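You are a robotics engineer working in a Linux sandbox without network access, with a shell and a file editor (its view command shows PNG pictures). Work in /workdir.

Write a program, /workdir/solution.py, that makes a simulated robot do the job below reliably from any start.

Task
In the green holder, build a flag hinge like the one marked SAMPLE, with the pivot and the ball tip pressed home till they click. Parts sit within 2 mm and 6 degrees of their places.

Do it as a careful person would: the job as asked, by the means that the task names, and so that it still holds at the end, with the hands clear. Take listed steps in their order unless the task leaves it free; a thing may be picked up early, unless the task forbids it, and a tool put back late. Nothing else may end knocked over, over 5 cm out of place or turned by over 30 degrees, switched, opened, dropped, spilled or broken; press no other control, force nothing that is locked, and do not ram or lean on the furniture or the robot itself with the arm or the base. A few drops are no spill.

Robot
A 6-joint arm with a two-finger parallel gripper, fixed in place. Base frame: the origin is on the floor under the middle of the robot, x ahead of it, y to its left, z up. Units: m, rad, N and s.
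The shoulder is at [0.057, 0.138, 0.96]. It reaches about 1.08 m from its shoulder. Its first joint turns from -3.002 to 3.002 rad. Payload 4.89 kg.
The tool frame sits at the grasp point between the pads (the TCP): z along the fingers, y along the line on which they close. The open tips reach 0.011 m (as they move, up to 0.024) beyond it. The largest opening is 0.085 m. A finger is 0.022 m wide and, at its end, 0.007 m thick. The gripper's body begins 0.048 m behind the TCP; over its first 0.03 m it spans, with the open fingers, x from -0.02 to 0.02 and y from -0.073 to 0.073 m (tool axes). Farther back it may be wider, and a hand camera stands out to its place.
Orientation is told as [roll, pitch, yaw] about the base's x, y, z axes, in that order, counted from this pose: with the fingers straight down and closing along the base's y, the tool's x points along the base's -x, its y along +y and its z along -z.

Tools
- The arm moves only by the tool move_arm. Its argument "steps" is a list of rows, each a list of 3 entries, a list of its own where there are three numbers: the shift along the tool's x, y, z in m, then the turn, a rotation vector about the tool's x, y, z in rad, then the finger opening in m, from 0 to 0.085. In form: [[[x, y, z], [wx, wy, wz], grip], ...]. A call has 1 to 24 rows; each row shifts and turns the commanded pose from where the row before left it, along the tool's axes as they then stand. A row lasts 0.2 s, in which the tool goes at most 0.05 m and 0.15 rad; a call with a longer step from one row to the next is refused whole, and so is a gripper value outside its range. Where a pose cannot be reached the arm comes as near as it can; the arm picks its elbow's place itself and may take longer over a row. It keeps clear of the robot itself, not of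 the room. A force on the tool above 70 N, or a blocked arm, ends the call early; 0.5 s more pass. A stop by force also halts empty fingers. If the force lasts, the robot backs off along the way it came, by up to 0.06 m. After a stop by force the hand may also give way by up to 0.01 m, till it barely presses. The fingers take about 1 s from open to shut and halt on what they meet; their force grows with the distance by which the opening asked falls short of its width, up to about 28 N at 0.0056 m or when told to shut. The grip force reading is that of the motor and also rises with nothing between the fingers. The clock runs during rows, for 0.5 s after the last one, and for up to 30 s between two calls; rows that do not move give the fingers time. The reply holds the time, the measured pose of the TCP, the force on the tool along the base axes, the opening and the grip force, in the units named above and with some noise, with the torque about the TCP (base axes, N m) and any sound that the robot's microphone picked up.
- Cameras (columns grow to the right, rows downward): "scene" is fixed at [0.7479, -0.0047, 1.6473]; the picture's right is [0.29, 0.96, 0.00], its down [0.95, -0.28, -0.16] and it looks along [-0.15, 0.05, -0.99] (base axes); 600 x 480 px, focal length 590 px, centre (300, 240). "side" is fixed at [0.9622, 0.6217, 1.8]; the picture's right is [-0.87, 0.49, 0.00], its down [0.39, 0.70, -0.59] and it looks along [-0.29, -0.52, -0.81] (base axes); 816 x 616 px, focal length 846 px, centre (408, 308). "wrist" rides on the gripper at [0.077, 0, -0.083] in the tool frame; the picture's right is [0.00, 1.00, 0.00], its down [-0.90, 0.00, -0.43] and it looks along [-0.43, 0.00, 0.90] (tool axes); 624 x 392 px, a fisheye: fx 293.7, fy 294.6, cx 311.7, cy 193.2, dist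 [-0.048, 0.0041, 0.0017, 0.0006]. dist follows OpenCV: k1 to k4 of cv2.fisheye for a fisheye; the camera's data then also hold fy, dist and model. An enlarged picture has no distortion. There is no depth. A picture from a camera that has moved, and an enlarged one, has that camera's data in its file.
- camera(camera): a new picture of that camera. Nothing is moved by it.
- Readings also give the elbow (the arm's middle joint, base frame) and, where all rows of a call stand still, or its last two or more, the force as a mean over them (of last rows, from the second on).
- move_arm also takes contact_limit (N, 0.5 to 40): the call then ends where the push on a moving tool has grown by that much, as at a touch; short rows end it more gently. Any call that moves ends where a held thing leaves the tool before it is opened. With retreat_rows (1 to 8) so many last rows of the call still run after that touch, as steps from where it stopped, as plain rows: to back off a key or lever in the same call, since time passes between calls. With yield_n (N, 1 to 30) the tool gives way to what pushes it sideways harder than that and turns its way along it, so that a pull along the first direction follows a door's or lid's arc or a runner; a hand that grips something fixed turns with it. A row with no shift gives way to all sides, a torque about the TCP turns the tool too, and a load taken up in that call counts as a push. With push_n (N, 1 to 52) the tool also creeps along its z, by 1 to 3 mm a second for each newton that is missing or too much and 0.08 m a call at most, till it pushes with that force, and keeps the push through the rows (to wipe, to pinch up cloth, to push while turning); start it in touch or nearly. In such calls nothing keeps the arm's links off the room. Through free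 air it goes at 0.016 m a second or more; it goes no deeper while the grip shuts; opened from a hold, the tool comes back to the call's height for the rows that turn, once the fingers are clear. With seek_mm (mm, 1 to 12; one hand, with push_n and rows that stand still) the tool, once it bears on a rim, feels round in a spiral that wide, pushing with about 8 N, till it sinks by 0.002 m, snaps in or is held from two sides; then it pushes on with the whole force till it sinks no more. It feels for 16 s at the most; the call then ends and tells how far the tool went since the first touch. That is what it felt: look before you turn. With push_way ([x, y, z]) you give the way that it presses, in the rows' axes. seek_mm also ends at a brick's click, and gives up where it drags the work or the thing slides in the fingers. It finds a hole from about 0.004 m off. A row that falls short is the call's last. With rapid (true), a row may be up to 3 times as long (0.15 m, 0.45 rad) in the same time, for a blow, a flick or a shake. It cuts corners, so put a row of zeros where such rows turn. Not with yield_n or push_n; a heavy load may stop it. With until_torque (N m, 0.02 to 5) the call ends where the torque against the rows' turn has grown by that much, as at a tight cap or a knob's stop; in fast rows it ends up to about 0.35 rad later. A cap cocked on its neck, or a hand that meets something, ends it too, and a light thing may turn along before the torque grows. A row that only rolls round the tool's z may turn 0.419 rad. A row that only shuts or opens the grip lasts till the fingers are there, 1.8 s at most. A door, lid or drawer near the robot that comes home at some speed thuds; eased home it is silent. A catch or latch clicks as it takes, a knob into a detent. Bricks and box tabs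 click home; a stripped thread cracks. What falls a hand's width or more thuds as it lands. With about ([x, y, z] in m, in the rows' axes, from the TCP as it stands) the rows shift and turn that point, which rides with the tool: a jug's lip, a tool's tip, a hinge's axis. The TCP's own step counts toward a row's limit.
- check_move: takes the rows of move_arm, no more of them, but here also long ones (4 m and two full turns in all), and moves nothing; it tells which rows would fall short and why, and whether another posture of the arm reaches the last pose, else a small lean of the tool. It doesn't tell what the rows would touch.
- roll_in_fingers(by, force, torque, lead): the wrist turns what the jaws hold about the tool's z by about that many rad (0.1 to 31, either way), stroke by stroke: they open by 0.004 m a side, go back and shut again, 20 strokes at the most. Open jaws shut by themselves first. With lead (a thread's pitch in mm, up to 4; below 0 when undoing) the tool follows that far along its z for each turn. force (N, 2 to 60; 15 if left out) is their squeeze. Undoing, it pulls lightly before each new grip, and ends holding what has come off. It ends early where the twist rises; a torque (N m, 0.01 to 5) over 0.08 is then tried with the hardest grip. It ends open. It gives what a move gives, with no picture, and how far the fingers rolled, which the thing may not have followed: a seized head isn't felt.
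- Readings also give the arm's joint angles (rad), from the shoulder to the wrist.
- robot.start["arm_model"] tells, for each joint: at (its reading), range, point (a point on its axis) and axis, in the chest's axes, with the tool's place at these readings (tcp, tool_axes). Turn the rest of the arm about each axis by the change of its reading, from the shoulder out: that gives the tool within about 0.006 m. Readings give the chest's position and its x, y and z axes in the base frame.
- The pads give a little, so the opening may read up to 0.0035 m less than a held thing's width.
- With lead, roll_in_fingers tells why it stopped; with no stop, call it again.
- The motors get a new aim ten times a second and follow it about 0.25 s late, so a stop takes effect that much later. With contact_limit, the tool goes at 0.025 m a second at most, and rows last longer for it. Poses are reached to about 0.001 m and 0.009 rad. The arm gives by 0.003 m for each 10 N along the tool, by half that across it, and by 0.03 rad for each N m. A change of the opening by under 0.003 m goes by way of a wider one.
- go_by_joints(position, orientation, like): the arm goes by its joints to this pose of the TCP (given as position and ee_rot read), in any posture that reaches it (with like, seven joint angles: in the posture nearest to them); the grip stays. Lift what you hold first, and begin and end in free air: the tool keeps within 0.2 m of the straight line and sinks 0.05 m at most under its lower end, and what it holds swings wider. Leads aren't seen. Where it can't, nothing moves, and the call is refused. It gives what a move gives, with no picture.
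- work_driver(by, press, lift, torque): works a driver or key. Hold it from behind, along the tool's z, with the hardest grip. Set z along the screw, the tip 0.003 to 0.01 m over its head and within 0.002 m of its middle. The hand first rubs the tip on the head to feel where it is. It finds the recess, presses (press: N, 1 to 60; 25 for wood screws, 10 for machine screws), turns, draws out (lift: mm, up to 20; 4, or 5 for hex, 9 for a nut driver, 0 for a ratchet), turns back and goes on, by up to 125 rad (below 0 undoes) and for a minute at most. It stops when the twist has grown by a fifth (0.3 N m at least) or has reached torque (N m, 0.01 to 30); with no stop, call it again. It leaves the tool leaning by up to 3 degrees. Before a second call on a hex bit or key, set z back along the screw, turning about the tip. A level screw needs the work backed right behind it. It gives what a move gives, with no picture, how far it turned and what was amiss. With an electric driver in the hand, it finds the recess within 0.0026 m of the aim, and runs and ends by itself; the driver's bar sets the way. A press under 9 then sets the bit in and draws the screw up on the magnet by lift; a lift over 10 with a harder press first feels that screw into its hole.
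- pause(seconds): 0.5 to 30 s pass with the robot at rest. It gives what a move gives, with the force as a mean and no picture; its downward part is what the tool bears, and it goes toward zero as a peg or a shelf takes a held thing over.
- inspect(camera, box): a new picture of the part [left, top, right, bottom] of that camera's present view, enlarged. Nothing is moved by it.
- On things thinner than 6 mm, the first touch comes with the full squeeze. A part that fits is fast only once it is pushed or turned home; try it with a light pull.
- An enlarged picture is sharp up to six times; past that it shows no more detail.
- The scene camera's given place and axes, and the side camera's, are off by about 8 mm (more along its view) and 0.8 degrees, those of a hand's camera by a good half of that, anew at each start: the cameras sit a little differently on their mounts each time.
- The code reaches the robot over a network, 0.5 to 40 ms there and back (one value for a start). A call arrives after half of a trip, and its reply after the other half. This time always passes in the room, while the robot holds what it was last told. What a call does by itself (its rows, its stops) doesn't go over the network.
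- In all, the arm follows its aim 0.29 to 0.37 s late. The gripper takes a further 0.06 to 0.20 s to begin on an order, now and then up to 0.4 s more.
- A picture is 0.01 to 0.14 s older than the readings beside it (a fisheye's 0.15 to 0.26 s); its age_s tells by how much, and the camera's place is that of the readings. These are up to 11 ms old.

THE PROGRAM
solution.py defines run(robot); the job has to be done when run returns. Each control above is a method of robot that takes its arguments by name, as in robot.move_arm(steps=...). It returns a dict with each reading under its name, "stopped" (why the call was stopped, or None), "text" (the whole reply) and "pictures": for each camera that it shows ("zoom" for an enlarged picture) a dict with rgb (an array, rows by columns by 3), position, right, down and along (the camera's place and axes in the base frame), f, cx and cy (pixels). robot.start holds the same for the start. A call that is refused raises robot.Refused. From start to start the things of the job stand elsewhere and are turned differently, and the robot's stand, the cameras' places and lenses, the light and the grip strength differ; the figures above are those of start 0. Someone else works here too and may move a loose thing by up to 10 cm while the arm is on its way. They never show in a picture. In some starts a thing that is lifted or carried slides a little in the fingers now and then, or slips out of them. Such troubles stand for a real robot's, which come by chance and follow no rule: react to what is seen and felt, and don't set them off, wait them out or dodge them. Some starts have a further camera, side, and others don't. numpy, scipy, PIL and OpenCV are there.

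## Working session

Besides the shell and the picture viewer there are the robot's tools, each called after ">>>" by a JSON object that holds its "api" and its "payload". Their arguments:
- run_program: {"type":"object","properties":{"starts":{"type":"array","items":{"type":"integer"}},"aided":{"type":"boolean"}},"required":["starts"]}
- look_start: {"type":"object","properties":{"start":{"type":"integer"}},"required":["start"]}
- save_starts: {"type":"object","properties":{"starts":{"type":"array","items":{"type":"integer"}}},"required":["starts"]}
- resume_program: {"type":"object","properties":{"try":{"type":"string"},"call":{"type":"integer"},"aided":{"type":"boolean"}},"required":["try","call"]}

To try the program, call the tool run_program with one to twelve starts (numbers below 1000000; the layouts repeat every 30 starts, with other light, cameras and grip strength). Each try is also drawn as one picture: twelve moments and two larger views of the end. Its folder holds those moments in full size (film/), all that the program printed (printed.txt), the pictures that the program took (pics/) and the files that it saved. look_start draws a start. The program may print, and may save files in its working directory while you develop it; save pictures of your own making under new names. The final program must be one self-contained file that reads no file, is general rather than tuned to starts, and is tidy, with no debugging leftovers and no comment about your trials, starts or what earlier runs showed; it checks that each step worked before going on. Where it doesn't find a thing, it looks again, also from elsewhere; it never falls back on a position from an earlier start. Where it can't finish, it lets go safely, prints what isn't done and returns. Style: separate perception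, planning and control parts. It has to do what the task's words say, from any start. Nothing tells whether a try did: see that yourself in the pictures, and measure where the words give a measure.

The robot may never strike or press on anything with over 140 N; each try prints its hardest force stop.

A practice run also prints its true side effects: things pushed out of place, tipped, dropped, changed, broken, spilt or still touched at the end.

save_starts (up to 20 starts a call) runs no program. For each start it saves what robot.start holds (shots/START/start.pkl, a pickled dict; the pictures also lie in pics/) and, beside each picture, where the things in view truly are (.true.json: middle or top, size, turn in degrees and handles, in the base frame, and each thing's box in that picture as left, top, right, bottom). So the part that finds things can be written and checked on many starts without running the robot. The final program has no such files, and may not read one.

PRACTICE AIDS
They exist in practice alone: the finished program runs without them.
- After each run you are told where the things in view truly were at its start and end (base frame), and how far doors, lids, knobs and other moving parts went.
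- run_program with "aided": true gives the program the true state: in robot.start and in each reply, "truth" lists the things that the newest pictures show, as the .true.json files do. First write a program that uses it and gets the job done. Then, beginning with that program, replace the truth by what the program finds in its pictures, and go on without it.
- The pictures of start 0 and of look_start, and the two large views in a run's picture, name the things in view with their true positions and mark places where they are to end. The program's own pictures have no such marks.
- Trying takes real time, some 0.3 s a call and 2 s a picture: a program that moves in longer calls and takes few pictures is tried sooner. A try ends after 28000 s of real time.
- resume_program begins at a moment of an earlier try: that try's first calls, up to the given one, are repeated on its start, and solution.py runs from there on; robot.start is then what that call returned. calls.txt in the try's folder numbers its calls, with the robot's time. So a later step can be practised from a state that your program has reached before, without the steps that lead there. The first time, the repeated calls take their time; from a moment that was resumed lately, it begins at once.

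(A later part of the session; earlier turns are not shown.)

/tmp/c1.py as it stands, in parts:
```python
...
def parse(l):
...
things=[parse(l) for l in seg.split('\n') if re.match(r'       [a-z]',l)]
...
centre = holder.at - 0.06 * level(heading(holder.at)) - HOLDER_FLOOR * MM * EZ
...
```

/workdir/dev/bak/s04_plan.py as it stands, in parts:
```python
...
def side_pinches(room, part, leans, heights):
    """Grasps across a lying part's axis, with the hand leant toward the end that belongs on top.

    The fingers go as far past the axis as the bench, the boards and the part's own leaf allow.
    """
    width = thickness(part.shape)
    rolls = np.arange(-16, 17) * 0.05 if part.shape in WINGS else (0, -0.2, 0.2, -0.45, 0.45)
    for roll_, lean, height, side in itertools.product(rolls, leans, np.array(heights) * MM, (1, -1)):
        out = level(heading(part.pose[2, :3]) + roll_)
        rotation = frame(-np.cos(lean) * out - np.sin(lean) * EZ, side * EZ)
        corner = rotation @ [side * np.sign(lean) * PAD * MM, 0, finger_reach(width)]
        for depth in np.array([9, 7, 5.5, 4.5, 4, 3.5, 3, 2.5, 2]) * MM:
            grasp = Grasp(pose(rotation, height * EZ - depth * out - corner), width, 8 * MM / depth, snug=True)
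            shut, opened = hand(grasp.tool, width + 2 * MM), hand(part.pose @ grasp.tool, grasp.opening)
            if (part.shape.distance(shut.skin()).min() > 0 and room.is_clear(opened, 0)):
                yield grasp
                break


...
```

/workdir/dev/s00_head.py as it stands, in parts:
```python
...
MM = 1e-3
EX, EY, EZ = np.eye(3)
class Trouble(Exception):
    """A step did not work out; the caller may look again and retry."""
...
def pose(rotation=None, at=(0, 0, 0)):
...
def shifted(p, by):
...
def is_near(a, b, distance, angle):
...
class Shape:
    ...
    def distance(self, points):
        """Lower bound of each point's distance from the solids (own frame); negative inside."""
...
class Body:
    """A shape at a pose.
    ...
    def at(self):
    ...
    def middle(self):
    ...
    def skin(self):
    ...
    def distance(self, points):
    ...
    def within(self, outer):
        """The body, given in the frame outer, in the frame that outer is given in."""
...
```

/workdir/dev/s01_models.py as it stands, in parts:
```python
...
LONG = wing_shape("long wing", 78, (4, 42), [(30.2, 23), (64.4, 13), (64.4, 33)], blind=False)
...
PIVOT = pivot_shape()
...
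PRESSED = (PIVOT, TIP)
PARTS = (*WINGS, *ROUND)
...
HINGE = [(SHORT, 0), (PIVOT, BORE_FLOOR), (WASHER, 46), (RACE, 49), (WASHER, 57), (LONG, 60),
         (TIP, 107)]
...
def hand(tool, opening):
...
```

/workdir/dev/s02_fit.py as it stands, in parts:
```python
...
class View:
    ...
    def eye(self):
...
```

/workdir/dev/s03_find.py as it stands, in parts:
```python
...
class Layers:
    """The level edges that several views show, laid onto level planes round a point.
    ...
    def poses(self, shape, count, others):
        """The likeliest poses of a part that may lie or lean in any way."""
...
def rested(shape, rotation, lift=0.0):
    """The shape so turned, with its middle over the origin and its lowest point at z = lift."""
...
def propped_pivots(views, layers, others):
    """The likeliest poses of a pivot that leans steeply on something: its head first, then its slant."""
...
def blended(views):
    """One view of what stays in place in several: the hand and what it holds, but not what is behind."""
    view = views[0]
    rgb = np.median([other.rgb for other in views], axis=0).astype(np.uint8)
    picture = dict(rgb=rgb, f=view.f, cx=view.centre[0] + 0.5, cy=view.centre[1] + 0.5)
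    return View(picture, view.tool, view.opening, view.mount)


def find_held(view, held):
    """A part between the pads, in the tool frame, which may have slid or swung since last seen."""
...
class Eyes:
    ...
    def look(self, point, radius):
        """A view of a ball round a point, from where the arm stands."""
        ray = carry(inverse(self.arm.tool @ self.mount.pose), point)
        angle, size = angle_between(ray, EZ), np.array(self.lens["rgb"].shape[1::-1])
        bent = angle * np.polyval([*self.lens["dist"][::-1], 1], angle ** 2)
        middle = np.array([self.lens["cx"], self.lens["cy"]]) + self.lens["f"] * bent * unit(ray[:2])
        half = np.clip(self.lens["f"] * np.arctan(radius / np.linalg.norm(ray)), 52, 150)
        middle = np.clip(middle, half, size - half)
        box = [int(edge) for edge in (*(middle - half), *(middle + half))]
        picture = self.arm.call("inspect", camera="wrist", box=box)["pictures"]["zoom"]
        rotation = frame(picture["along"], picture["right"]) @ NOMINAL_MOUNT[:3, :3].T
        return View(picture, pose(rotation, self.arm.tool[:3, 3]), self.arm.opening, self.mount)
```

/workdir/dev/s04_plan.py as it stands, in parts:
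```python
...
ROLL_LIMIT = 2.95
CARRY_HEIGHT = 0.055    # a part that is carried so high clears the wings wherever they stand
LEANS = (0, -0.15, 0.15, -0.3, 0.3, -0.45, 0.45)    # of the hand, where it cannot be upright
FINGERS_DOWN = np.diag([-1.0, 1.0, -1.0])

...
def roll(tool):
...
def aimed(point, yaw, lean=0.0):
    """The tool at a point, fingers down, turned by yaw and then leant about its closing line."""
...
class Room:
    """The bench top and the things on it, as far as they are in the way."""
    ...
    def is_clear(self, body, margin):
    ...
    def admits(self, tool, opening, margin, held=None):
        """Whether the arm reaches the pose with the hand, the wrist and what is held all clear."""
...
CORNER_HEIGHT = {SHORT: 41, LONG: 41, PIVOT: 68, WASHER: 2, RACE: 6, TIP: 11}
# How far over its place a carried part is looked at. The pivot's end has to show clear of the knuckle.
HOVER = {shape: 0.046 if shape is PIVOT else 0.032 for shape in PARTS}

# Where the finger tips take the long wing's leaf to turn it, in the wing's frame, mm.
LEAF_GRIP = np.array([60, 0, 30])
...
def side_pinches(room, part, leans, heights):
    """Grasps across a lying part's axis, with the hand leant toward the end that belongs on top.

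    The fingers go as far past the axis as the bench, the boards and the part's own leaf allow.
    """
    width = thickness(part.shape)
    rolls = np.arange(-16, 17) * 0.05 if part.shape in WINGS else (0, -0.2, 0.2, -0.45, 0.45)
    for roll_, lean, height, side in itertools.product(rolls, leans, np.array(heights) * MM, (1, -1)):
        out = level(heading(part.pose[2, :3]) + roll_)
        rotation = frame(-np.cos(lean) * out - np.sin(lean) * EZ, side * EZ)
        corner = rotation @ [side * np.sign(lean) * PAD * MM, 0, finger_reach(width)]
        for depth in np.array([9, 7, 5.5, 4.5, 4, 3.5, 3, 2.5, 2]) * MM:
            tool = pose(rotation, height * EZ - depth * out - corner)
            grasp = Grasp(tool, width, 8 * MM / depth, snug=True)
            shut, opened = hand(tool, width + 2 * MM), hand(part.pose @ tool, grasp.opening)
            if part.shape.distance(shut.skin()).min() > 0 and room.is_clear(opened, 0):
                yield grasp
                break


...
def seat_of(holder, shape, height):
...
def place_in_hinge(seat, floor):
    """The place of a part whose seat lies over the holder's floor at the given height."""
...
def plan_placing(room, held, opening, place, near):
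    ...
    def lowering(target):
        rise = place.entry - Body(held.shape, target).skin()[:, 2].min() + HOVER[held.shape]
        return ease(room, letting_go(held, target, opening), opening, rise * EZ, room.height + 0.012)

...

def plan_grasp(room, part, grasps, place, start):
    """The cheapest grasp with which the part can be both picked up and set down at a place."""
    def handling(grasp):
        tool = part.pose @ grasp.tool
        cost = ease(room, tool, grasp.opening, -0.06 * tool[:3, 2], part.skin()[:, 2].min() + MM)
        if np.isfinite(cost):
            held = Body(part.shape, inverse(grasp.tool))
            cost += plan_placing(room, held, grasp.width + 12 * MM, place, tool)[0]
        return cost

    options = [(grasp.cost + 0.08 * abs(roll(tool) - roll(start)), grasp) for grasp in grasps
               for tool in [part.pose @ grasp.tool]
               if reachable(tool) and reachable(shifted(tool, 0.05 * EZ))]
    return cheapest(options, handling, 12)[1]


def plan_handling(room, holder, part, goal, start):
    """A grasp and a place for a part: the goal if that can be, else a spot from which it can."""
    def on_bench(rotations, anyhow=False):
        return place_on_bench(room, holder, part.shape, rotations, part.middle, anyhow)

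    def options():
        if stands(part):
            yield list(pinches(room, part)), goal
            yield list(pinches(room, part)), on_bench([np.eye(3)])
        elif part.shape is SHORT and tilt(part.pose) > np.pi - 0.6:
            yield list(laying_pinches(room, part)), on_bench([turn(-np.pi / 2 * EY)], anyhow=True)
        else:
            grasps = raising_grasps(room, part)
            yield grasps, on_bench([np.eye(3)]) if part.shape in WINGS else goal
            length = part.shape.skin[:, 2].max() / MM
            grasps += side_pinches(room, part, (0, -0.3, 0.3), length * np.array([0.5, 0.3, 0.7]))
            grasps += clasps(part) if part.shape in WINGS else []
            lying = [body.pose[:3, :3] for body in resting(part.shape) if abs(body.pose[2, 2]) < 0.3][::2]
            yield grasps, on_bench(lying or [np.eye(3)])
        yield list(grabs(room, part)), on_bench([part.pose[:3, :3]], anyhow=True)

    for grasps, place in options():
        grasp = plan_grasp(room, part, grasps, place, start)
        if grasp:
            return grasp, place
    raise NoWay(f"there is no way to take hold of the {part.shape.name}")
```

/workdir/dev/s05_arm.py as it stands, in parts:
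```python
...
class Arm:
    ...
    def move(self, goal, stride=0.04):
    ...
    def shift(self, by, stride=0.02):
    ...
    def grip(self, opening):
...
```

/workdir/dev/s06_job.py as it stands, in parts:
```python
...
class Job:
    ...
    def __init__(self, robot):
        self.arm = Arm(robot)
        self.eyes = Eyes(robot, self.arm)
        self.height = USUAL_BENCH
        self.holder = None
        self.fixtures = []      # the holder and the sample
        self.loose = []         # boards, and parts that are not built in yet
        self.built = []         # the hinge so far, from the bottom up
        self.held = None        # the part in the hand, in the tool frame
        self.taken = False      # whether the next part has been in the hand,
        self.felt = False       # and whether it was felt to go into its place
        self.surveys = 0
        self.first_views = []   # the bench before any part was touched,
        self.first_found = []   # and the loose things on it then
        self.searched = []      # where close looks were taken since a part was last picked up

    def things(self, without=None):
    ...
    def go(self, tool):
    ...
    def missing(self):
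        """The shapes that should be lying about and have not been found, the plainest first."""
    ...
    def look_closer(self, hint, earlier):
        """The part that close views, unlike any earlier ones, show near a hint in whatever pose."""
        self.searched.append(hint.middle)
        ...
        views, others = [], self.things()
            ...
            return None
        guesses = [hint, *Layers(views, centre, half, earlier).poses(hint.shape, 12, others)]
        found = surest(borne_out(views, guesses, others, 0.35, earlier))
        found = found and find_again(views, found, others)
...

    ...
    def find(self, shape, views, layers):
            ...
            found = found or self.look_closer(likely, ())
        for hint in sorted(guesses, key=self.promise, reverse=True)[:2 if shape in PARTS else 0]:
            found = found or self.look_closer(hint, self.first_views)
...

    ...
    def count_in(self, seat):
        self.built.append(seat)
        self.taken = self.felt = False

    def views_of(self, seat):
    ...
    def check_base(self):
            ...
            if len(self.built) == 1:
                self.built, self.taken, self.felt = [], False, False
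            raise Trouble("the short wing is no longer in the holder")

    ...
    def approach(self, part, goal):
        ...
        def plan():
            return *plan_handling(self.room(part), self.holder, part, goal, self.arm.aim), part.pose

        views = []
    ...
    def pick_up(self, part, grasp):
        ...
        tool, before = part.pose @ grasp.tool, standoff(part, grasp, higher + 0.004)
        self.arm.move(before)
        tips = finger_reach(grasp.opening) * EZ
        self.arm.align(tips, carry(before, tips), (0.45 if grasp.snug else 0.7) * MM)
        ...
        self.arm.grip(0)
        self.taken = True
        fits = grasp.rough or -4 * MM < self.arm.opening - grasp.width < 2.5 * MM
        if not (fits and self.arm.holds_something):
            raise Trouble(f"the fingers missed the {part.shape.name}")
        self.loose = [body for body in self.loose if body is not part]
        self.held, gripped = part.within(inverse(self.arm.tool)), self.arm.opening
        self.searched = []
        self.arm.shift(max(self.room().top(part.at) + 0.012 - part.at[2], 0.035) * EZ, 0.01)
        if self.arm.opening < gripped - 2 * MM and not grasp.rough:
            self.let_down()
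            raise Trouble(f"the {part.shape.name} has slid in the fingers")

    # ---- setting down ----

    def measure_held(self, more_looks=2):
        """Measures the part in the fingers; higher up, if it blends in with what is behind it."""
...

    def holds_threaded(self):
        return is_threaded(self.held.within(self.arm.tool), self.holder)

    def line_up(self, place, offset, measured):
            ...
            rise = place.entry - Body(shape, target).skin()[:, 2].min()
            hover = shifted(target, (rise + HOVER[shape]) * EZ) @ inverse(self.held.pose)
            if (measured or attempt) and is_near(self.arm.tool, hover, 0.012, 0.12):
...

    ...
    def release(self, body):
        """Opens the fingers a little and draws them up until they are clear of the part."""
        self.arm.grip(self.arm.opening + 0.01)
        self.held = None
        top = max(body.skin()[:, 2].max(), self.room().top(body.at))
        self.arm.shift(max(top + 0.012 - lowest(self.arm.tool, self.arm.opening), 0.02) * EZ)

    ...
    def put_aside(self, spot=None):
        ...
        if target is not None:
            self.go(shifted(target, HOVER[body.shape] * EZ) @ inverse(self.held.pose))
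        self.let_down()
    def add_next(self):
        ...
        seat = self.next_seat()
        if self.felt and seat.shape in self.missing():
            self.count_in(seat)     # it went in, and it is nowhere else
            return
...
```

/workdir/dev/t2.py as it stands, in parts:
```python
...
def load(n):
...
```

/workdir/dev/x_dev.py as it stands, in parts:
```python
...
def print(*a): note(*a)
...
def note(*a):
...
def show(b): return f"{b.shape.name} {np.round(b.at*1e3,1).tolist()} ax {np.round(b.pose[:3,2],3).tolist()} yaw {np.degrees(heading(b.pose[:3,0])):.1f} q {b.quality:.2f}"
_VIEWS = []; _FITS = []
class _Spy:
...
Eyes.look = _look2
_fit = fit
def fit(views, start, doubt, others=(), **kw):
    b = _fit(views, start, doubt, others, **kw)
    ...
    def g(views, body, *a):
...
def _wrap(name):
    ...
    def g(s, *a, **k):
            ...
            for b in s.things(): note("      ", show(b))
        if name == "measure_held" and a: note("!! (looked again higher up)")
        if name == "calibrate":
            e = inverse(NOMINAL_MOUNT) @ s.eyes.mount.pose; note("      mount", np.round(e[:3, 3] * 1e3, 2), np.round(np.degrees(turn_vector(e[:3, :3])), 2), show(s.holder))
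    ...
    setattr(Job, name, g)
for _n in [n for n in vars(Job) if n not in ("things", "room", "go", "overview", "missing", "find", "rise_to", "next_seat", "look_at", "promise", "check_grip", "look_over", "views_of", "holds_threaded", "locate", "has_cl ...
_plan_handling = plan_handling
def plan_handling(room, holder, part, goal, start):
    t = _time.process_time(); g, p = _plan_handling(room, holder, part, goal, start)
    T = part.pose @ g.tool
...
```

```bash
cd /workdir; cat dev/lg.sh; ls -d */044_start3310 ; D=$(ls -d */044_start3310); grep -n "#1[0-6][0-9] " $D/log.txt | head -1; awk '/#100 /{p=1} p{print} /#160 /{exit}' $D/log.txt | cut -c1-200; sed -n 1,30p dev/s01_models.py
```

```text
#!/bin/bash
# usage: lg.sh RUN [from-pattern]  -> condensed log without the moves
cat /workdir/runs/$1/log.txt | grep -vE "^   #[0-9]+ view" | grep -E "^[>!<]|heard|stopped|      (plan|held|mount)|^      (fit|  ?[a-z])|^[a-z]" | cut -c1-190
runs/044_start3310
194:   #100 view 38 rss 265
   #100 view 38 rss 265
      find_again [37, 38]  pivot [912.3, 226.8, 755.6] ax [0.554, -0.833, 0.0] yaw 33.6 q 0.91 moved [0.1, -0.0, -0.3] 0deg
< approach 5s
> pick_up pivot [912.3, 226.8, 755.6] ax [0.554, -0.833, 0.0] yaw 33.6 q 0.90
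   #101 t202.8 [4]  p[928.4, 200.8, 788.4] F[-0.1, -0.13, -0.07] w0.0151 g0.1  
   #102 t204.2 [4]  p[929.3, 199.9, 790.5] F[0.3, 0.32, 0.2] w0.0151 g0.1  
   #103 t205.7 [4]  p[929.5, 200.4, 789.0] F[0.06, -0.06, -0.09] w0.0151 g0.1  
   #104 t207.6 [6] push_n=5 p[929.7, 200.4, 776.0] F[0.22, 0.26, 0.02] w0.0151 g0.1  
   #105 t208.7 [2] push_n=2.5 p[929.6, 200.2, 774.2] F[-0.17, -0.29, 0.08] w0.0151 g0.1  
   #106 t209.7 [2] push_n=2.5 p[929.6, 200.3, 774.1] F[-0.61, 0.22, 2.18] w0.0151 g0.1  
   #107 t212.0 [4]  p[929.7, 200.2, 774.1] F[-0.75, 0.05, 3.9] w0.0097 g44.5  
   #108 t214.1 [7]  p[929.3, 200.1, 807.8] F[0.17, -0.03, -0.71] w0.0097 g44.5  
> set_down
> line_up
   #109 t217.8 [15]  p[756.2, 190.3, 818.8] F[0.06, -0.03, -0.68] w0.0097 g45.3  
> measure_held
   #110 view 39 rss 265
      find_held [39]  pivot [743.2, 219.5, 800.2] ax [0.499, -0.866, 0.003] yaw 29.9 q 0.88 moved [-0.1, -0.1, -0.5] 0deg
   #111 t220.5 [5]  p[756.9, 192.3, 777.8] F[0.03, -0.32, -0.48] w0.0097 g45.1  
   #112 t222.0 [4]  p[756.9, 190.7, 779.6] F[-0.28, -0.1, -0.67] w0.0097 g44.5  
   #113 t223.2 [3] push_n=2.5 p[757.0, 190.7, 775.9] F[0.02, -0.01, -0.49] w0.0097 g44.2  
   #114 t224.3 [2] push_n=2.5 p[757.0, 190.7, 775.5] F[-0.53, 0.09, 1.33] w0.0097 g44.3  
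   #115 t225.4 [2] push_n=2.5 p[757.0, 190.7, 775.5] F[-0.36, 0.1, 2.79] w0.0097 g44.6  
> release pivot [743.7, 219.9, 755.0] ax [0.5, -0.866, 0.0] yaw 30.0 q 0.00
   #116 t227.2 [4]  p[757.3, 190.7, 775.9] F[0.44, 0.46, 2.95] w0.0195 g0.2  
   #117 t228.9 [5]  p[756.7, 191.3, 797.1] F[-0.2, 0.17, -0.08] w0.0195 g0.0  
< add_next 6s
> add_next
> approach pivot [743.7, 219.9, 755.0] ax [0.5, -0.866, 0.0] yaw 30.0 q 0.00
      plan goal cost 1.78 snug True tool z [-0.28, 0.49, -0.83] y [-0.87, -0.5, 0.0] 0.2s
> stand_off pivot [743.7, 219.9, 755.0] ax [0.5, -0.866, 0.0] yaw 30.0 q 0.00
   #118 t233.3 [17]  p[810.2, 104.2, 866.5] F[0.58, -0.3, -0.36] w0.0355 g0.0  
   #119 view 40 rss 265
> check_surroundings
      find_again [40]  long wing [779.0, 78.5, 750.6] ax [-0.053, 0.022, 0.998] yaw 159.6 q 0.83 moved [0.1, 0.3, -1.0] 0deg
      find_again [40]  pivot [748.3, 223.4, 754.4] ax [0.496, -0.868, -0.003] yaw 29.7 q 0.91 moved [4.6, 3.6, -0.6] 0deg
   #120 view 41 rss 265
      find_again [41]  pivot [748.6, 223.0, 754.5] ax [0.496, -0.868, 0.001] yaw 29.7 q 0.92 moved [0.3, -0.5, -0.6] 0deg
      plan goal cost 1.78 snug True tool z [-0.28, 0.49, -0.83] y [-0.87, -0.5, -0.0] 0.2s
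> stand_off pivot [748.6, 223.0, 754.5] ax [0.496, -0.868, 0.001] yaw 29.7 q 0.00
   #121 t236.9 [6]  p[789.7, 147.2, 797.8] F[0.07, -0.02, -0.33] w0.0355 g0.1  
   #122 view 42 rss 265
      find_again [41, 42]  pivot [748.8, 222.6, 754.8] ax [0.496, -0.868, 0.002] yaw 29.7 q 0.92 moved [0.2, -0.3, 0.3] 0deg
> pick_up pivot [748.8, 222.6, 754.8] ax [0.496, -0.868, 0.002] yaw 29.7 q 0.00
   #123 t239.1 [4]  p[790.1, 151.9, 790.2] F[-0.01, -0.06, -0.1] w0.0145 g0.0  
   #124 t240.6 [4]  p[790.0, 151.8, 792.5] F[-0.02, -0.02, 0.01] w0.0145 g0.0  
   #125 t242.0 [4]  p[789.4, 151.2, 789.0] F[-0.12, 0.01, 0.09] w0.0145 g0.0  
   #126 t244.1 [7] push_n=5 p[785.7, 158.2, 777.0] F[0.07, 0.1, 0.2] w0.0145 g0.0  
   #127 t245.2 [2] push_n=2.5 p[784.9, 159.0, 775.9] F[-0.04, -0.44, 1.17] w0.0145 g0.0  
   #128 t246.2 [2] push_n=2.5 p[784.9, 158.9, 775.9] F[0.49, -0.45, 2.08] w0.0145 g0.0  
   #129 t248.3 [4]  p[784.6, 159.4, 776.2] F[-0.09, -0.25, 3.36] w0.0098 g44.7  
   #130 t250.4 [7]  p[785.4, 158.8, 810.4] F[0.01, 0.03, -0.33] w0.0098 g44.1  
> set_down
> line_up
   #131 t255.9 [24]  p[893.4, 150.0, 921.9] F[0.24, -0.21, -0.35] w0.0098 g44.8  
> measure_held
   #132 view 43 rss 265
      find_held [43]  pivot [902.6, 140.3, 849.0] ax [0.058, -0.053, 0.997] yaw 44.7 q 0.60 moved [-6.0, 5.0, -0.1] 4deg
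   #133 t258.7 [5]  p[898.1, 148.0, 880.5] F[0.24, 0.11, -0.38] w0.0098 g44.3  
   #134 t260.2 [4]  p[896.2, 148.5, 882.0] F[-0.12, 0.03, -0.58] w0.0098 g44.9  
   #135 t264.4 [18] push_n=5 p[896.0, 148.8, 875.4] F[0.1, 0.07, 3.71] w0.0098 g45.3  
   #136 t268.1 [15] push_n=5 p[896.2, 148.8, 875.4] F[-0.13, 0.21, 4.34] w0.0098 g44.8  
   #137 t270.4 [8]  p[895.6, 149.4, 921.3] F[-0.18, -0.09, -0.72] w0.0098 g44.7  
> measure_held
   #138 view 44 rss 265
      find_held [44]  pivot [902.2, 141.8, 849.1] ax [0.074, -0.062, 0.995] yaw 45.1 q 0.52 moved [-7.1, 5.9, -0.7] 6deg
> line_up
   #139 t273.1 [5]  p[897.9, 145.0, 878.3] F[0.1, -0.03, -0.32] w0.0098 g44.9  
   #140 t274.6 [4]  p[899.0, 146.4, 880.3] F[-0.11, 0.22, -0.59] w0.0098 g44.6  
   #141 t276.0 [4]  p[897.9, 146.3, 879.3] F[0.17, 0.01, -0.46] w0.0098 g45.1  
   #142 t280.1 [17] push_n=5 p[898.4, 146.4, 844.5] F[0.46, -0.63, -0.23] w0.0098 g45.1  
   #143 t281.2 [2] push_n=5 p[898.6, 146.4, 842.5] F[1.26, -1.06, 1.05] w0.0098 g44.7  
   #144 t282.4 [3] push_n=2.5 p[898.5, 146.4, 842.4] F[1.14, -1.03, 1.67] w0.0098 g44.9  
> press
   #145 t284.3 [6] push_n=8 p[898.1, 146.5, 842.1] F[0.16, -0.41, 6.62] w0.0098 g45.1  
   #146 t286.2 [6] push_n=12 p[897.6, 146.6, 841.8] F[-0.1, -0.18, 10.51] w0.0098 g44.6  
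   #147 t288.0 [6] push_n=15 p[897.9, 145.5, 825.8] F[0.27, -2.35, 5.77] w0.0098 g44.3  
   #148 t289.5 [4] push_n=2 p[898.3, 145.3, 826.0] F[0.51, -3.52, 3.92] w0.0098 g45.0  
> release pivot [910.0, 134.6, 770.0] ax [-0.001, 0.001, 1.0] yaw 45.1 q 0.00
   #149 t291.2 [4]  p[898.2, 146.5, 825.1] F[-0.01, -0.43, 0.24] w0.0195 g0.0  
   #150 t293.5 [8]  p[898.9, 147.1, 906.9] F[-0.13, 0.22, 0.0] w0.0195 g0.0  
> review
   #151 t299.0 [24]  p[884.4, 113.5, 960.6] F[0.4, 0.3, -1.0] w0.0195 g0.0  
   #152 t300.1 [2]  p[884.5, 113.6, 960.7] F[0.03, 0.0, -0.3] w0.0195 g0.1  
   #153 view 45 rss 265
   #154 t304.5 [18]  p[885.3, 154.3, 960.9] F[0.09, 0.12, -0.1] w0.0195 g0.1  
   #155 view 46 rss 265
      find_over [45, 46] NONE pivot [909.7, 133.4, 762.0] ax [-0.007, 0.022, 1.0] yaw -89.9 q 0.28 moved [-0.3, -1.2, -8.0] 1deg
< review 4s
!! the pivot is not seen in the hinge
Mishap: the pivot is not seen in the hinge.
> take_bearings
> clear_hand
   #156 t309.8 [4]  p[885.3, 154.4, 960.9] F[-0.02, 0.01, -0.15] w0.0294 g0.1  
> check_base
   #157 t311.5 [5]  p[885.3, 135.4, 919.4] F[0.09, -0.2, -0.3] w0.0294 g0.1  
   #158 view 47 rss 265
   #159 t315.8 [18]  p[885.2, 96.1, 920.0] F[-0.03, 0.36, -0.03] w0.0294 g0.1  
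   #160 view 48 rss 265

KNUCKLE = 46            # height of a wing's knuckle, mm
BORE_FLOOR = 12         # height of the bottom of the short wing's blind bore, mm
PIVOT_LENGTH = 105
SHAFT = 95              # length of the pivot's thick part, mm
BOARD_TOP = 10          # thickness of the wooden boards, mm
HOLDER_FLOOR = 8        # thickness of the holder's base, mm
HOLDER_WALL = 16


def wing_shape(name, length, leaf, holes, blind):
    """Knuckle along z from its lower end, leaf along x."""
    mouth = [(6.25, KNUCKLE), (5.25, KNUCKLE - 1), (5.25, KNUCKLE - 2)]
    foot = [(0, 0)] if blind else [(r, KNUCKLE - z) for r, z in mouth[::-1]]
    shape = Shape(name).turned([*foot, (10, 0), (10, KNUCKLE), *mouth]).rod(10, 0, KNUCKLE)
    shape.box((10, length), (-2, 2), leaf, without=["-x"])
    for (x, z), side in itertools.product(holes, (-1, 1)):
        shape.circle(2.9, (x, 2 * side, z), (0, side), (0, side), EY)
    if blind:
        shape.circle(10, (0, 0, BORE_FLOOR), (1, 0), (1, 0))
    return shape


def ring_shape(name, radius, height):
    profile = [(5.25, 1), (5.8, 0), (radius, 0), (radius, height), (5.8, height), (5.25, height - 1)]
    return Shape(name, 1.0).turned(profile).rod(radius, 0, height)


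def pivot_shape(start=0):
    """Along z from its lower end; with a start (mm), only what is above that."""
```

```bash
cd /workdir/dev; python - <<'EOF'
import re
def sub(path, old, new, count=1):
    s = open(path).read()
    assert s.count(old) >= 1, (path, old)
    assert count == 0 or s.count(old) == count, (path, old, s.count(old))
    open(path, 'w').write(s.replace(old, new))

J, P, F = 's06_job.py', 's04_plan.py', 's03_find.py'
s = open(J).read()
a, b = s.index("    def measure_held("), s.index("    def holds_threaded(")
s = s[:a] + '''    def look_at_held(self):
        body = self.held.within(self.arm.tool)
        return self.eyes.look(body.middle, body.radius + 0.02)

    def looks_aside(self):
        """Two views of the held part with the hand a little aside, so with other things behind it."""
        start, room, views = self.arm.aim, self.room(), []
        tools = [shifted(start, side * start[:3, 1]) for side in (-0.022, 0.022, -0.044, 0.044)]
        for tool in [tool for tool in tools if room.admits(tool, self.arm.opening, 0.01, self.held)][:2]:
            self.go(tool)
            views.append(self.look_at_held())
        if views:
            self.go(start)
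        return views

    def measure_held(self):
        """Measures the part in the fingers. One view may do, but not for the pivot's dark end."""
        seen = self.held.shape is not PIVOT and find_held(self.look_at_held(), self.held)
        if not seen and self.arm.holds_something:
            seen = find_held(blended([*self.looks_aside(), self.look_at_held()]), self.held)
        if not seen:
            raise Trouble(f"the {self.held.shape.name} is not seen in the fingers")
        self.held = seen

''' + s[b:]
open(J, 'w').write(s)

sub(J, "HOVER[shape]", "HOVER", 2)
sub(J, "HOVER[body.shape]", "HOVER")
sub(P, "HOVER[held.shape]", "HOVER")
sub(P, '''# How far over its place a carried part is looked at. The pivot's end has to show clear of the knuckle.
HOVER = {shape: 0.046 if shape is PIVOT else 0.032 for shape in PARTS}

''', '')
sub(P, '''CARRY_HEIGHT = 0.055    # a part that is carried so high clears the wings wherever they stand
''', '''CARRY_HEIGHT = 0.055    # a part that is carried so high clears the wings wherever they stand
HOVER = 0.032           # how far over its place a carried part is looked at
''')
sub(F, "box = [int(edge) for edge", "box = [round(edge) for edge")
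sub(F, "    view = views[0]\n    rgb = np.median", "    view = views[-1]\n    rgb = np.median")

# 2
sub(J, '''        if self.felt and seat.shape in self.missing():
''', '''        if self.felt and seat.shape not in PRESSED and seat.shape in self.missing():
''')
# 3
sub(J, '''        self.taken = False      # whether the next part has been in the hand,
        self.felt = False       # and whether it was felt to go into its place
''', '''        self.taken = None       # the next part where it last was in the hand,
        self.felt = False       # and whether it was felt to go into its place
''')
sub(J, '''        self.searched = []      # where close looks were taken since a part was last picked up
''', '''        self.searched = []      # where close looks were taken since a part was last picked up,
        self.tried = []         # and the tool poses of the grasps that have failed since
''')
sub(J, '''        guesses = [hint, *Layers(views, centre, half, earlier).poses(hint.shape, 12, others)]
''', '''        layers = Layers(views, centre, half, earlier)
        guesses = [hint, *layers.poses(hint.shape, 12, others)]
        guesses += propped_pivots(views, layers, others) if hint.shape is PIVOT else []
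''')
sub(J, '''        for hint in sorted(guesses, key=self.promise, reverse=True)''', '''        if self.taken and self.taken.shape is shape:    # it may have come down right under the hand
            under = pose(None, [*self.taken.middle[:2], self.height])
            guesses.append(Body(shape, under @ rested(shape, np.eye(3)).pose, 0.45))
        for hint in sorted(guesses, key=self.promise, reverse=True)''')
sub(J, '''        self.taken = self.felt = False
''', '''        self.taken, self.felt = None, False
''')
sub(J, "self.built, self.taken, self.felt = [], False, False", "self.built, self.taken, self.felt = [], None, False")
sub(J, "        self.taken = True\n", "        self.taken = part\n")
sub(J, '''        self.arm.grip(self.arm.opening + 0.01)
        self.held = None
''', '''        self.arm.grip(self.arm.opening + 0.01)
        self.taken, self.held = body, None
''')
sub(J, '''        self.held = None
        self.arm.grip(max(''', '''        if self.held:
            self.taken, self.held = self.held.within(self.arm.tool), None
        self.arm.grip(max(''')
# 4
sub(P, '''            if part.shape.distance(shut.skin()).min() > 0 and room.is_clear(opened, 0):
''', '''            if (part.shape.distance(shut.skin()).min() > 0 and room.is_clear(opened, 0)
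                    and shut.distance(part.shape.skin).min() > 0):
''')
# 5
sub(P, '''def plan_grasp(room, part, grasps, place, start):
    """The cheapest grasp with which the part can be both picked up and set down at a place."""
''', '''def plan_grasp(room, part, grasps, place, start, tried):
    """The cheapest grasp with which the part can be both picked up and set down at a place.

    It costs more to roll the wrist far from the start, and to come close to a pose tried in vain.
    """
    def reluctance(tool):
        return 0.08 * abs(roll(tool) - roll(start)) + sum(is_near(tool, old, 6 * MM, 0.12) for old in tried)

''')
sub(P, '''    options = [(grasp.cost + 0.08 * abs(roll(tool) - roll(start)), grasp) for grasp in grasps
               for tool in [part.pose @ grasp.tool]
''', '''    options = [(grasp.cost + reluctance(tool), grasp) for grasp in grasps for tool in [part.pose @ grasp.tool]
''')
sub(P, "def plan_handling(room, holder, part, goal, start):", "def plan_handling(room, holder, part, goal, start, tried):")
sub(P, "plan_grasp(room, part, grasps, place, start)\n", "plan_grasp(room, part, grasps, place, start, tried)\n")
sub(J, '''            return *plan_handling(self.room(part), self.holder, part, goal, self.arm.aim), part.pose
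''', '''            handling = plan_handling(self.room(part), self.holder, part, goal, self.arm.aim, self.tried)
            return *handling, part.pose
''')
sub(J, '''        self.arm.move(before)
''', '''        self.tried.append(tool)
        self.arm.move(before)
''')
sub(J, '''        self.searched = []
        self.arm.shift(max(self.room().top''', '''        self.arm.shift(max(self.room().top''')
sub(J, '''            raise Trouble(f"the {part.shape.name} has slid in the fingers")
''', '''            raise Trouble(f"the {part.shape.name} has slid in the fingers")
        self.tried = []
''')
sub(J, '''        self.loose = [body for body in self.loose if body is not part]
''', '''        self.loose, self.searched = [body for body in self.loose if body is not part], []
''')
X='x_dev.py'
sub(X, '''        if name == "measure_held" and a: note("!! (looked again higher up)")\n''', '')
sub(X, "def plan_handling(room, holder, part, goal, start):", "def plan_handling(room, holder, part, goal, start, tried):")
sub(X, "_plan_handling(room, holder, part, goal, start)", "_plan_handling(room, holder, part, goal, start, tried)")
sub(X, '"holds_threaded", "locate"', '"holds_threaded", "look_at_held", "locate"')
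sub(X, "_fit = fit\n", '''_blended = blended
def blended(views):
    v = _blended(views); v.index = len(_VIEWS); _VIEWS.append(dict(jpg=cv2.imencode(".png", v.rgb)[1], f=v.f, cx=v.centre[0] + .5, cy=v.centre[1] + .5, tool=v.tool, w=v.opening)); note("      blended", [w.index for w in views], "->", v.index); return v
_fit = fit
''')
EOF
./mk.sh; python tidy.py; grep -n "class View" -A42 s02_fit.py; grep -n "def is_near" -A4 s0*.py; cat x_p.py x_drop.py; cat /tmp/c1.py | head -20; grep -n "long wing" ../runs/044_start3310/log.txt | grep -E "pick_up" | head -3
```

```text
lines 2284 long [] trailing []
unused []
attrs never read []
suspicious ['print(f"Mishap: {trouble}.")', 'print(f"The hand could not be drawn back: {trouble}.")', 'print("The hinge is built.")', 'print(f"Not done: fitting the {\', \'.join(left)}." if left else "Not done: truing up the long wing.")']
52:class View:
53-    """An undistorted picture from the wrist camera."""
54-
55-    def __init__(self, picture, tool, opening, mount):
56-        self.rgb, self.f = picture["rgb"], picture["f"]
57-        self.centre = np.array([picture["cx"], picture["cy"]]) - 0.5
58-        self.size = np.array(self.rgb.shape[1::-1])
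59-        self.tool, self.opening, self.mount = tool, opening, mount
60-        self.hand = hand(tool, opening)
61-        self.tensor, self.floor = gradients(self.rgb, 0.9)
62-        self._maps = {}
63-
64-    @property
65-    def eye(self):
66-        return self.tool @ self.mount.pose
67-
68-    def project(self, points):
69-        local = carry(inverse(self.eye), points)
70-        return self.f * local[..., :2] / np.maximum(local[..., 2:], 1e-3) + self.centre
71-
72-    def inside(self, pixels, margin=2):
73-        return ((pixels > margin) & (pixels < self.size - 1 - margin)).all(axis=-1)
74-
75-    def scale(self, point):
76-        """Pixels per metre at a point."""
77-        return self.f / max(carry(inverse(self.eye), point)[2], 1e-3)
78-
79-    def unhidden(self, points, others):
80-        eye = self.eye[:3, 3]
81-        seen = np.ones(len(points), bool)
82-        for other in (self.hand, *others):
83-            back = inverse(other.pose)
84-            shrink = -0.2 * MM if other is self.hand else 0.6 * MM
85-            seen &= ~other.shape.hides(carry(back, points), carry(back, eye), shrink)
86-        return seen
87-
88-    def outline(self, body, others=()):
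89-        """The body's visible edge points (own frame), their pixels and their picture normals."""
90-        eye = carry(inverse(body.pose), self.eye[:3, 3])
91-        points, tangents = body.shape.outline(eye)
92-        world = carry(body.pose, points)
93-        pixels = self.project(world)
94-        step = self.project(world + MM * tangents @ body.pose[:3, :3].T) - pixels
s00_head.py:99:def is_near(a, b, distance, angle):
s00_head.py-100-    return all(np.less(gap(a, b), (distance, angle)))
s00_head.py-101-
s00_head.py-102-
s00_head.py-103-def between(a, b, share):
DROP_CHANCE = (0, 0.5, 0.7, 0.7, 0.3, 0, 0.5)

# dev stress test: let parts fall on the way
_rng = np.random.default_rng(int(_time.time() * 1000) % 2**32)
_DROP = {k: _rng.random() < p for k, p in enumerate(DROP_CHANCE)}
_go = Job.go
def _go2(s, tool):
    k = len(s.built)
    if s.held and _DROP.get(k) and gap(s.arm.aim, tool)[0] > 0.08:
        _DROP[k] = False
        rows = [p for leg in plan_way(s.room(), s.arm.aim, tool, s.arm.opening, s.held) for p in leg + leg[-1:]]
        cut = min(int(_rng.integers(2, max(3, len(rows) - 3))), 21)
        poses = [s.arm.aim, *rows[:cut + 3]]
        steps = [inverse(a) @ b for a, b in itertools.pairwise(poses)]
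        r = [[q[:3, 3].tolist(), turn_vector(q[:3, :3]).tolist(), 0.0 if i < cut else s.arm.opening + 0.005] for i, q in enumerate(steps)]
        s.arm._read(s.arm.call("move_arm", steps=r)); s.arm._track_aim(poses[-1], True); s.arm.order = 0; s.held = None
        note("DROP", k, "row", cut, "of", len(rows), np.round(poses[cut][:3, 3], 3))
        raise Trouble("dropped for a test")
    return _go(s, tool)
Job.go = _go2
_tb = Job.take_bearings
def _tb2(s, attempt):
    tail = [l for l in _LOG if l.startswith("Mishap")][-2:]
    if len(tail) == 2 and tail[0] == tail[1] and "test" not in tail[0] and "fingers" not in tail[0] and "held" not in tail[0]:
        raise Trouble(tail[0][8:-1])
    return _tb(s, attempt)
Job.take_bearings = _tb2
exec(open('/workdir/dev/lib.py').read())
V,F=views_of('044_start3310')
log=open('/workdir/runs/044_start3310/log.txt').read()
S={s.name:s for s in (HOLDER,SAMPLE,PARTS_BOARD,PEG_BOARD,*PARTS)}
def parse(l):
    m=re.match(r'\s*([a-z ]+) (\[.*?\]) ax (\[.*?\]) yaw (\S+)',l); return Body(S[m[1]],pose(frame(eval(m[3]),level(np.radians(float(m[4])))),np.array(eval(m[2]))*MM))
i=log.index('find_over [56, 57]'); seg=log[i:log.index('find_over [69, 70]')]
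things=[parse(l) for l in seg.split('\n') if re.match(r'       [a-z]',l)]
print([l[:130] for l in log[i:log.index('find_again [90]')].split('\n') if l.startswith('> look_closer')])
holder=things[0]; first=[V[i] for i in range(8,13)]
centre = holder.at - 0.06 * level(heading(holder.at)) - HOLDER_FLOOR * MM * EZ
views=[V[i] for i in range(51,56)]
L=Layers(views, centre, np.abs(holder.pose[:2, :2]) @ [0.58, 0.3], first)
for g in L.guesses(PIVOT,8,things): print(show(g),g.middle*1e3)
print('all peaks')
for g in list(L._peaks([b for b in resting(PIVOT) if abs(b.pose[2,2])<0.7]))[:12]: print(show(g),g.middle*1e3,overlaps(g,things,4*MM))
1012:> pick_up long wing [779.6, 78.1, 749.7] ax [-0.046, 0.021, 0.999] yaw 159.4 q 0.79
1106:> pick_up long wing [894.6, 213.3, 759.8] ax [0.279, 0.96, 0.004] yaw 163.8 q 0.77
1174:> pick_up long wing [894.6, 213.2, 759.7] ax [0.279, 0.96, 0.004] yaw 163.8 q 0.80
```

```bash
cd /workdir/dev; sed -n 1085,1125p ../runs/044_start3310/log.txt | cut -c1-170; cat > /tmp/d1.py <<'EOF'
exec(open('/tmp/c1.py').read().split("print([l[:130]")[0])
part=parse('long wing [894.6, 213.3, 759.8] ax [0.279, 0.96, 0.004] yaw 163.8')
# true pitch
fits=[f for f in F if f[1]=='long wing']
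part=Body(LONG,fits[-1][2]); print(show(part), part.pose.round(3))
holder=things[0]; room=Room(0.75,[t for t in things if t.shape not in PARTS]+[seat_of(holder,*HINGE[0])])
goal=place_in_hinge(seat_of(holder,*HINGE[5]),holder.at[2])
tried=[]
for k in range(4):
    t=time.time(); g,p=plan_handling(room,holder,part,goal,aimed(part.middle+0.2*EZ,0),tried); T=part.pose@g.tool; tried.append(T)
    print('%.1fs'%(time.time()-t), g.cost, T[:3,3].round(4), T[:3,2].round(2), T[:3,1].round(2), 'clear', (hand(T,g.width+2*MM).distance(part.skin()).min()*1e3).round(2), (hand(T,g.opening).distance(part.skin()).min()*1e3).round(2))
EOF
python /tmp/d1.py; python - <<'EOF'
import pickle
d=pickle.load(open('/workdir/runs/044_start3310/views.pkl','rb')); print(d['mount'].tolist())
EOF
grep -n "mount" ../runs/044_start3310/log.txt; sed -n 115,119p ../runs/044_start3310/calls.txt | cut -c1-150
```

```text
       washer [909.9, 134.6, 815.0] ax [-0.001, 0.001, 1.0] yaw -89.9 q 0.00
< search 8s
< take_stock 9s
< take_bearings 13s
> add_next
> approach long wing [894.1, 212.8, 759.3] ax [0.273, 0.961, 0.027] yaw 164.0 q 0.77
      plan bench cost 2.00 snug True tool z [0.01, 0.03, -1.0] y [-0.96, 0.27, -0.0] 4.1s
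> stand_off long wing [894.1, 212.8, 759.3] ax [0.273, 0.961, 0.027] yaw 164.0 q 0.77
   #624 t1312.3 [21]  p[900.6, 231.6, 875.4] F[0.33, 0.06, -0.14] w0.0449 g0.2  
   #625 view 234 rss 491
> check_surroundings
      find_again [234]  long wing [894.5, 213.2, 759.5] ax [0.278, 0.961, 0.015] yaw 163.8 q 0.83 moved [0.4, 0.4, 0.2] 1deg
      find_again [234]  ball tip [909.8, 317.3, 758.6] ax [-0.001, 0.0, 1.0] yaw -113.1 q 0.77 moved [1.5, 2.2, -2.6] 0deg
   #626 view 235 rss 491
      find_again [235]  long wing [894.4, 213.3, 759.6] ax [0.279, 0.96, 0.003] yaw 163.8 q 0.94 moved [0.3, 0.4, 0.3] 1deg
      plan bench cost 1.78 snug True tool z [0.0, 0.0, -1.0] y [-0.96, 0.28, -0.0] 4.0s
> stand_off long wing [894.4, 213.3, 759.6] ax [0.279, 0.96, 0.003] yaw 163.8 q 0.77
   #627 t1319.4 [5]  p[897.7, 227.1, 804.5] F[0.07, -0.01, -0.39] w0.0449 g0.1  
   #628 view 236 rss 491
      find_again [235, 236]  long wing [894.6, 213.3, 759.8] ax [0.279, 0.96, 0.004] yaw 163.8 q 0.93 moved [0.2, 0.0, 0.2] 0deg
< approach 11s
> pick_up long wing [894.6, 213.3, 759.8] ax [0.279, 0.96, 0.004] yaw 163.8 q 0.77
   #629 t1321.9 [4]  p[898.7, 225.9, 798.4] F[-0.09, -0.09, 0.01] w0.0251 g0.1  
   #630 t1323.4 [4]  p[898.8, 226.1, 799.3] F[0.29, 0.18, -0.02] w0.0251 g0.0  
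   #631 t1324.8 [4]  p[898.8, 226.1, 797.3] F[0.15, 0.0, -0.27] w0.0251 g0.1  
   #632 t1326.3 [4]  p[898.8, 226.2, 799.3] F[0.16, -0.16, 0.03] w0.0251 g0.1  
   #633 t1328.8 [9] push_n=5 p[898.6, 225.5, 784.4] F[-0.08, 0.01, 1.46] w0.0251 g0.4  
   #634 t1329.9 [2] push_n=5 p[898.7, 225.4, 784.4] F[-0.44, -0.22, 5.72] w0.0251 g0.6  
!! the fingers met something beside the long wing
Mishap: the fingers met something beside the long wing.
> take_bearings
> clear_hand
   #635 t1332.0 [4]  p[898.6, 225.5, 784.5] F[0.23, -0.22, -0.09] w0.0353 g0.0  
   #636 t1334.6 [10]  p[898.1, 226.8, 908.8] F[-0.14, 0.02, 0.18] w0.0353 g0.2  
> check_base
   #637 t1336.9 [8]  p[886.7, 92.8, 919.7] F[0.08, 0.0, -0.09] w0.0353 g0.1  
   #638 view 237 rss 491
   #639 t1341.3 [18]  p[885.0, 137.3, 920.3] F[0.21, -0.16, 0.08] w0.0353 g0.0  
   #640 view 238 rss 491
> review
   #641 t1343.2 [5]  p[885.3, 190.6, 978.9] F[-0.36, 0.45, 0.4] w0.0353 g0.2  
[[0.0026331683052127756, -0.9037774778205112, -0.42799455254602425, 0.08152983591513986], [0.999956011610604, 0.0062326688492272695, -0.00700918560392793, 0.0019926158141033838], [0.009002292401986394, -0.4279572693896099, 0.9037541337709599, -0.08523803499867862], [0.0, 0.0, 0.0, 1.0]]
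24:      mount [ 1.99 -3.17 -4.1 ] [ 0.15 -0.4  -0.36] holder [910.0, 134.6, 758.0] ax [-0.001, 0.001, 1.0] yaw -89.9 q 0.72
115 225.4 s move_arm
116 227.2 s move_arm
117 228.9 s move_arm
118 233.3 s move_arm
119 233.3 s inspectTraceback (most recent call last):
  File "/tmp/d1.py", line 5, in <module>
    part=Body(LONG,fits[-1][2]); print(show(part), part.pose.round(3))
                   ~~~~~~~~^^^
IndexError: tuple index out of range
```

```bash
cd /workdir/dev; grep -n "def views_of" -A10 lib.py; sed -i "s/^fits=.*/fits=[f for f in pickle.load(open('\/workdir\/runs\/044_start3310\/views.pkl','rb'))['fits'] if f[1]=='long wing' and f[0]==236]/" /tmp/d1.py; python /tmp/d1.py
```

```text
14:def views_of(run):
15-    D=pickle.load(open(glob.glob('/workdir/runs/'+run)[0]+'/views.pkl','rb')); m=Mount(); m.pose=D['mount']
16-    class L(dict):
17-        def __missing__(s,i):
18-            z=D['views'][i]; s[i]=View(dict(z,rgb=cv2.imdecode(z['jpg'],1)),z['tool'],z['w'],m); return s[i]
19-    F={}
20-    for j,name,p,px in D['fits']: F[j,name]=p
21-    return L(),F
22-def crop(v,point,half,bodies=(),out=470,others=()):
23-    u=v.project(np.array(point)); h=half*v.scale(point); k=out/(2*h)
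24-    im=cv2.warpAffine(v.rgb,np.array([[k,0,out/2-k*u[0]],[0,k,out/2-k*u[1]]]),(out,out),flags=cv2.INTER_CUBIC)
long wing [894.61 213.28 759.77] axis [0.279 0.96  0.004] yaw 163.8 q 0.00 [[-0.955 -0.096  0.279  0.895]
 [ 0.278  0.024  0.96   0.213]
 [-0.099  0.995  0.004  0.76 ]
 [ 0.     0.     0.     1.   ]]
6.2s 0.8549134837599538 [0.884 0.231 0.767] [-0.  0. -1.] [0.97 0.26 0.  ] clear 1.03 1.03
7.7s 0.8744783654628008 [0.884 0.231 0.767] [-0.  0. -1.] [-0.97 -0.26 -0.  ] clear 1.14 1.61
6.3s 0.9945871701020618 [0.877 0.222 0.768] [-0.  0. -1.] [-1. -0. -0.] clear 0.69 0.73
6.5s 1.0185339301142724 [0.883 0.234 0.769] [ 0.06 -0.24 -0.97] [0.97 0.26 0.  ] clear 1.14 1.53
```

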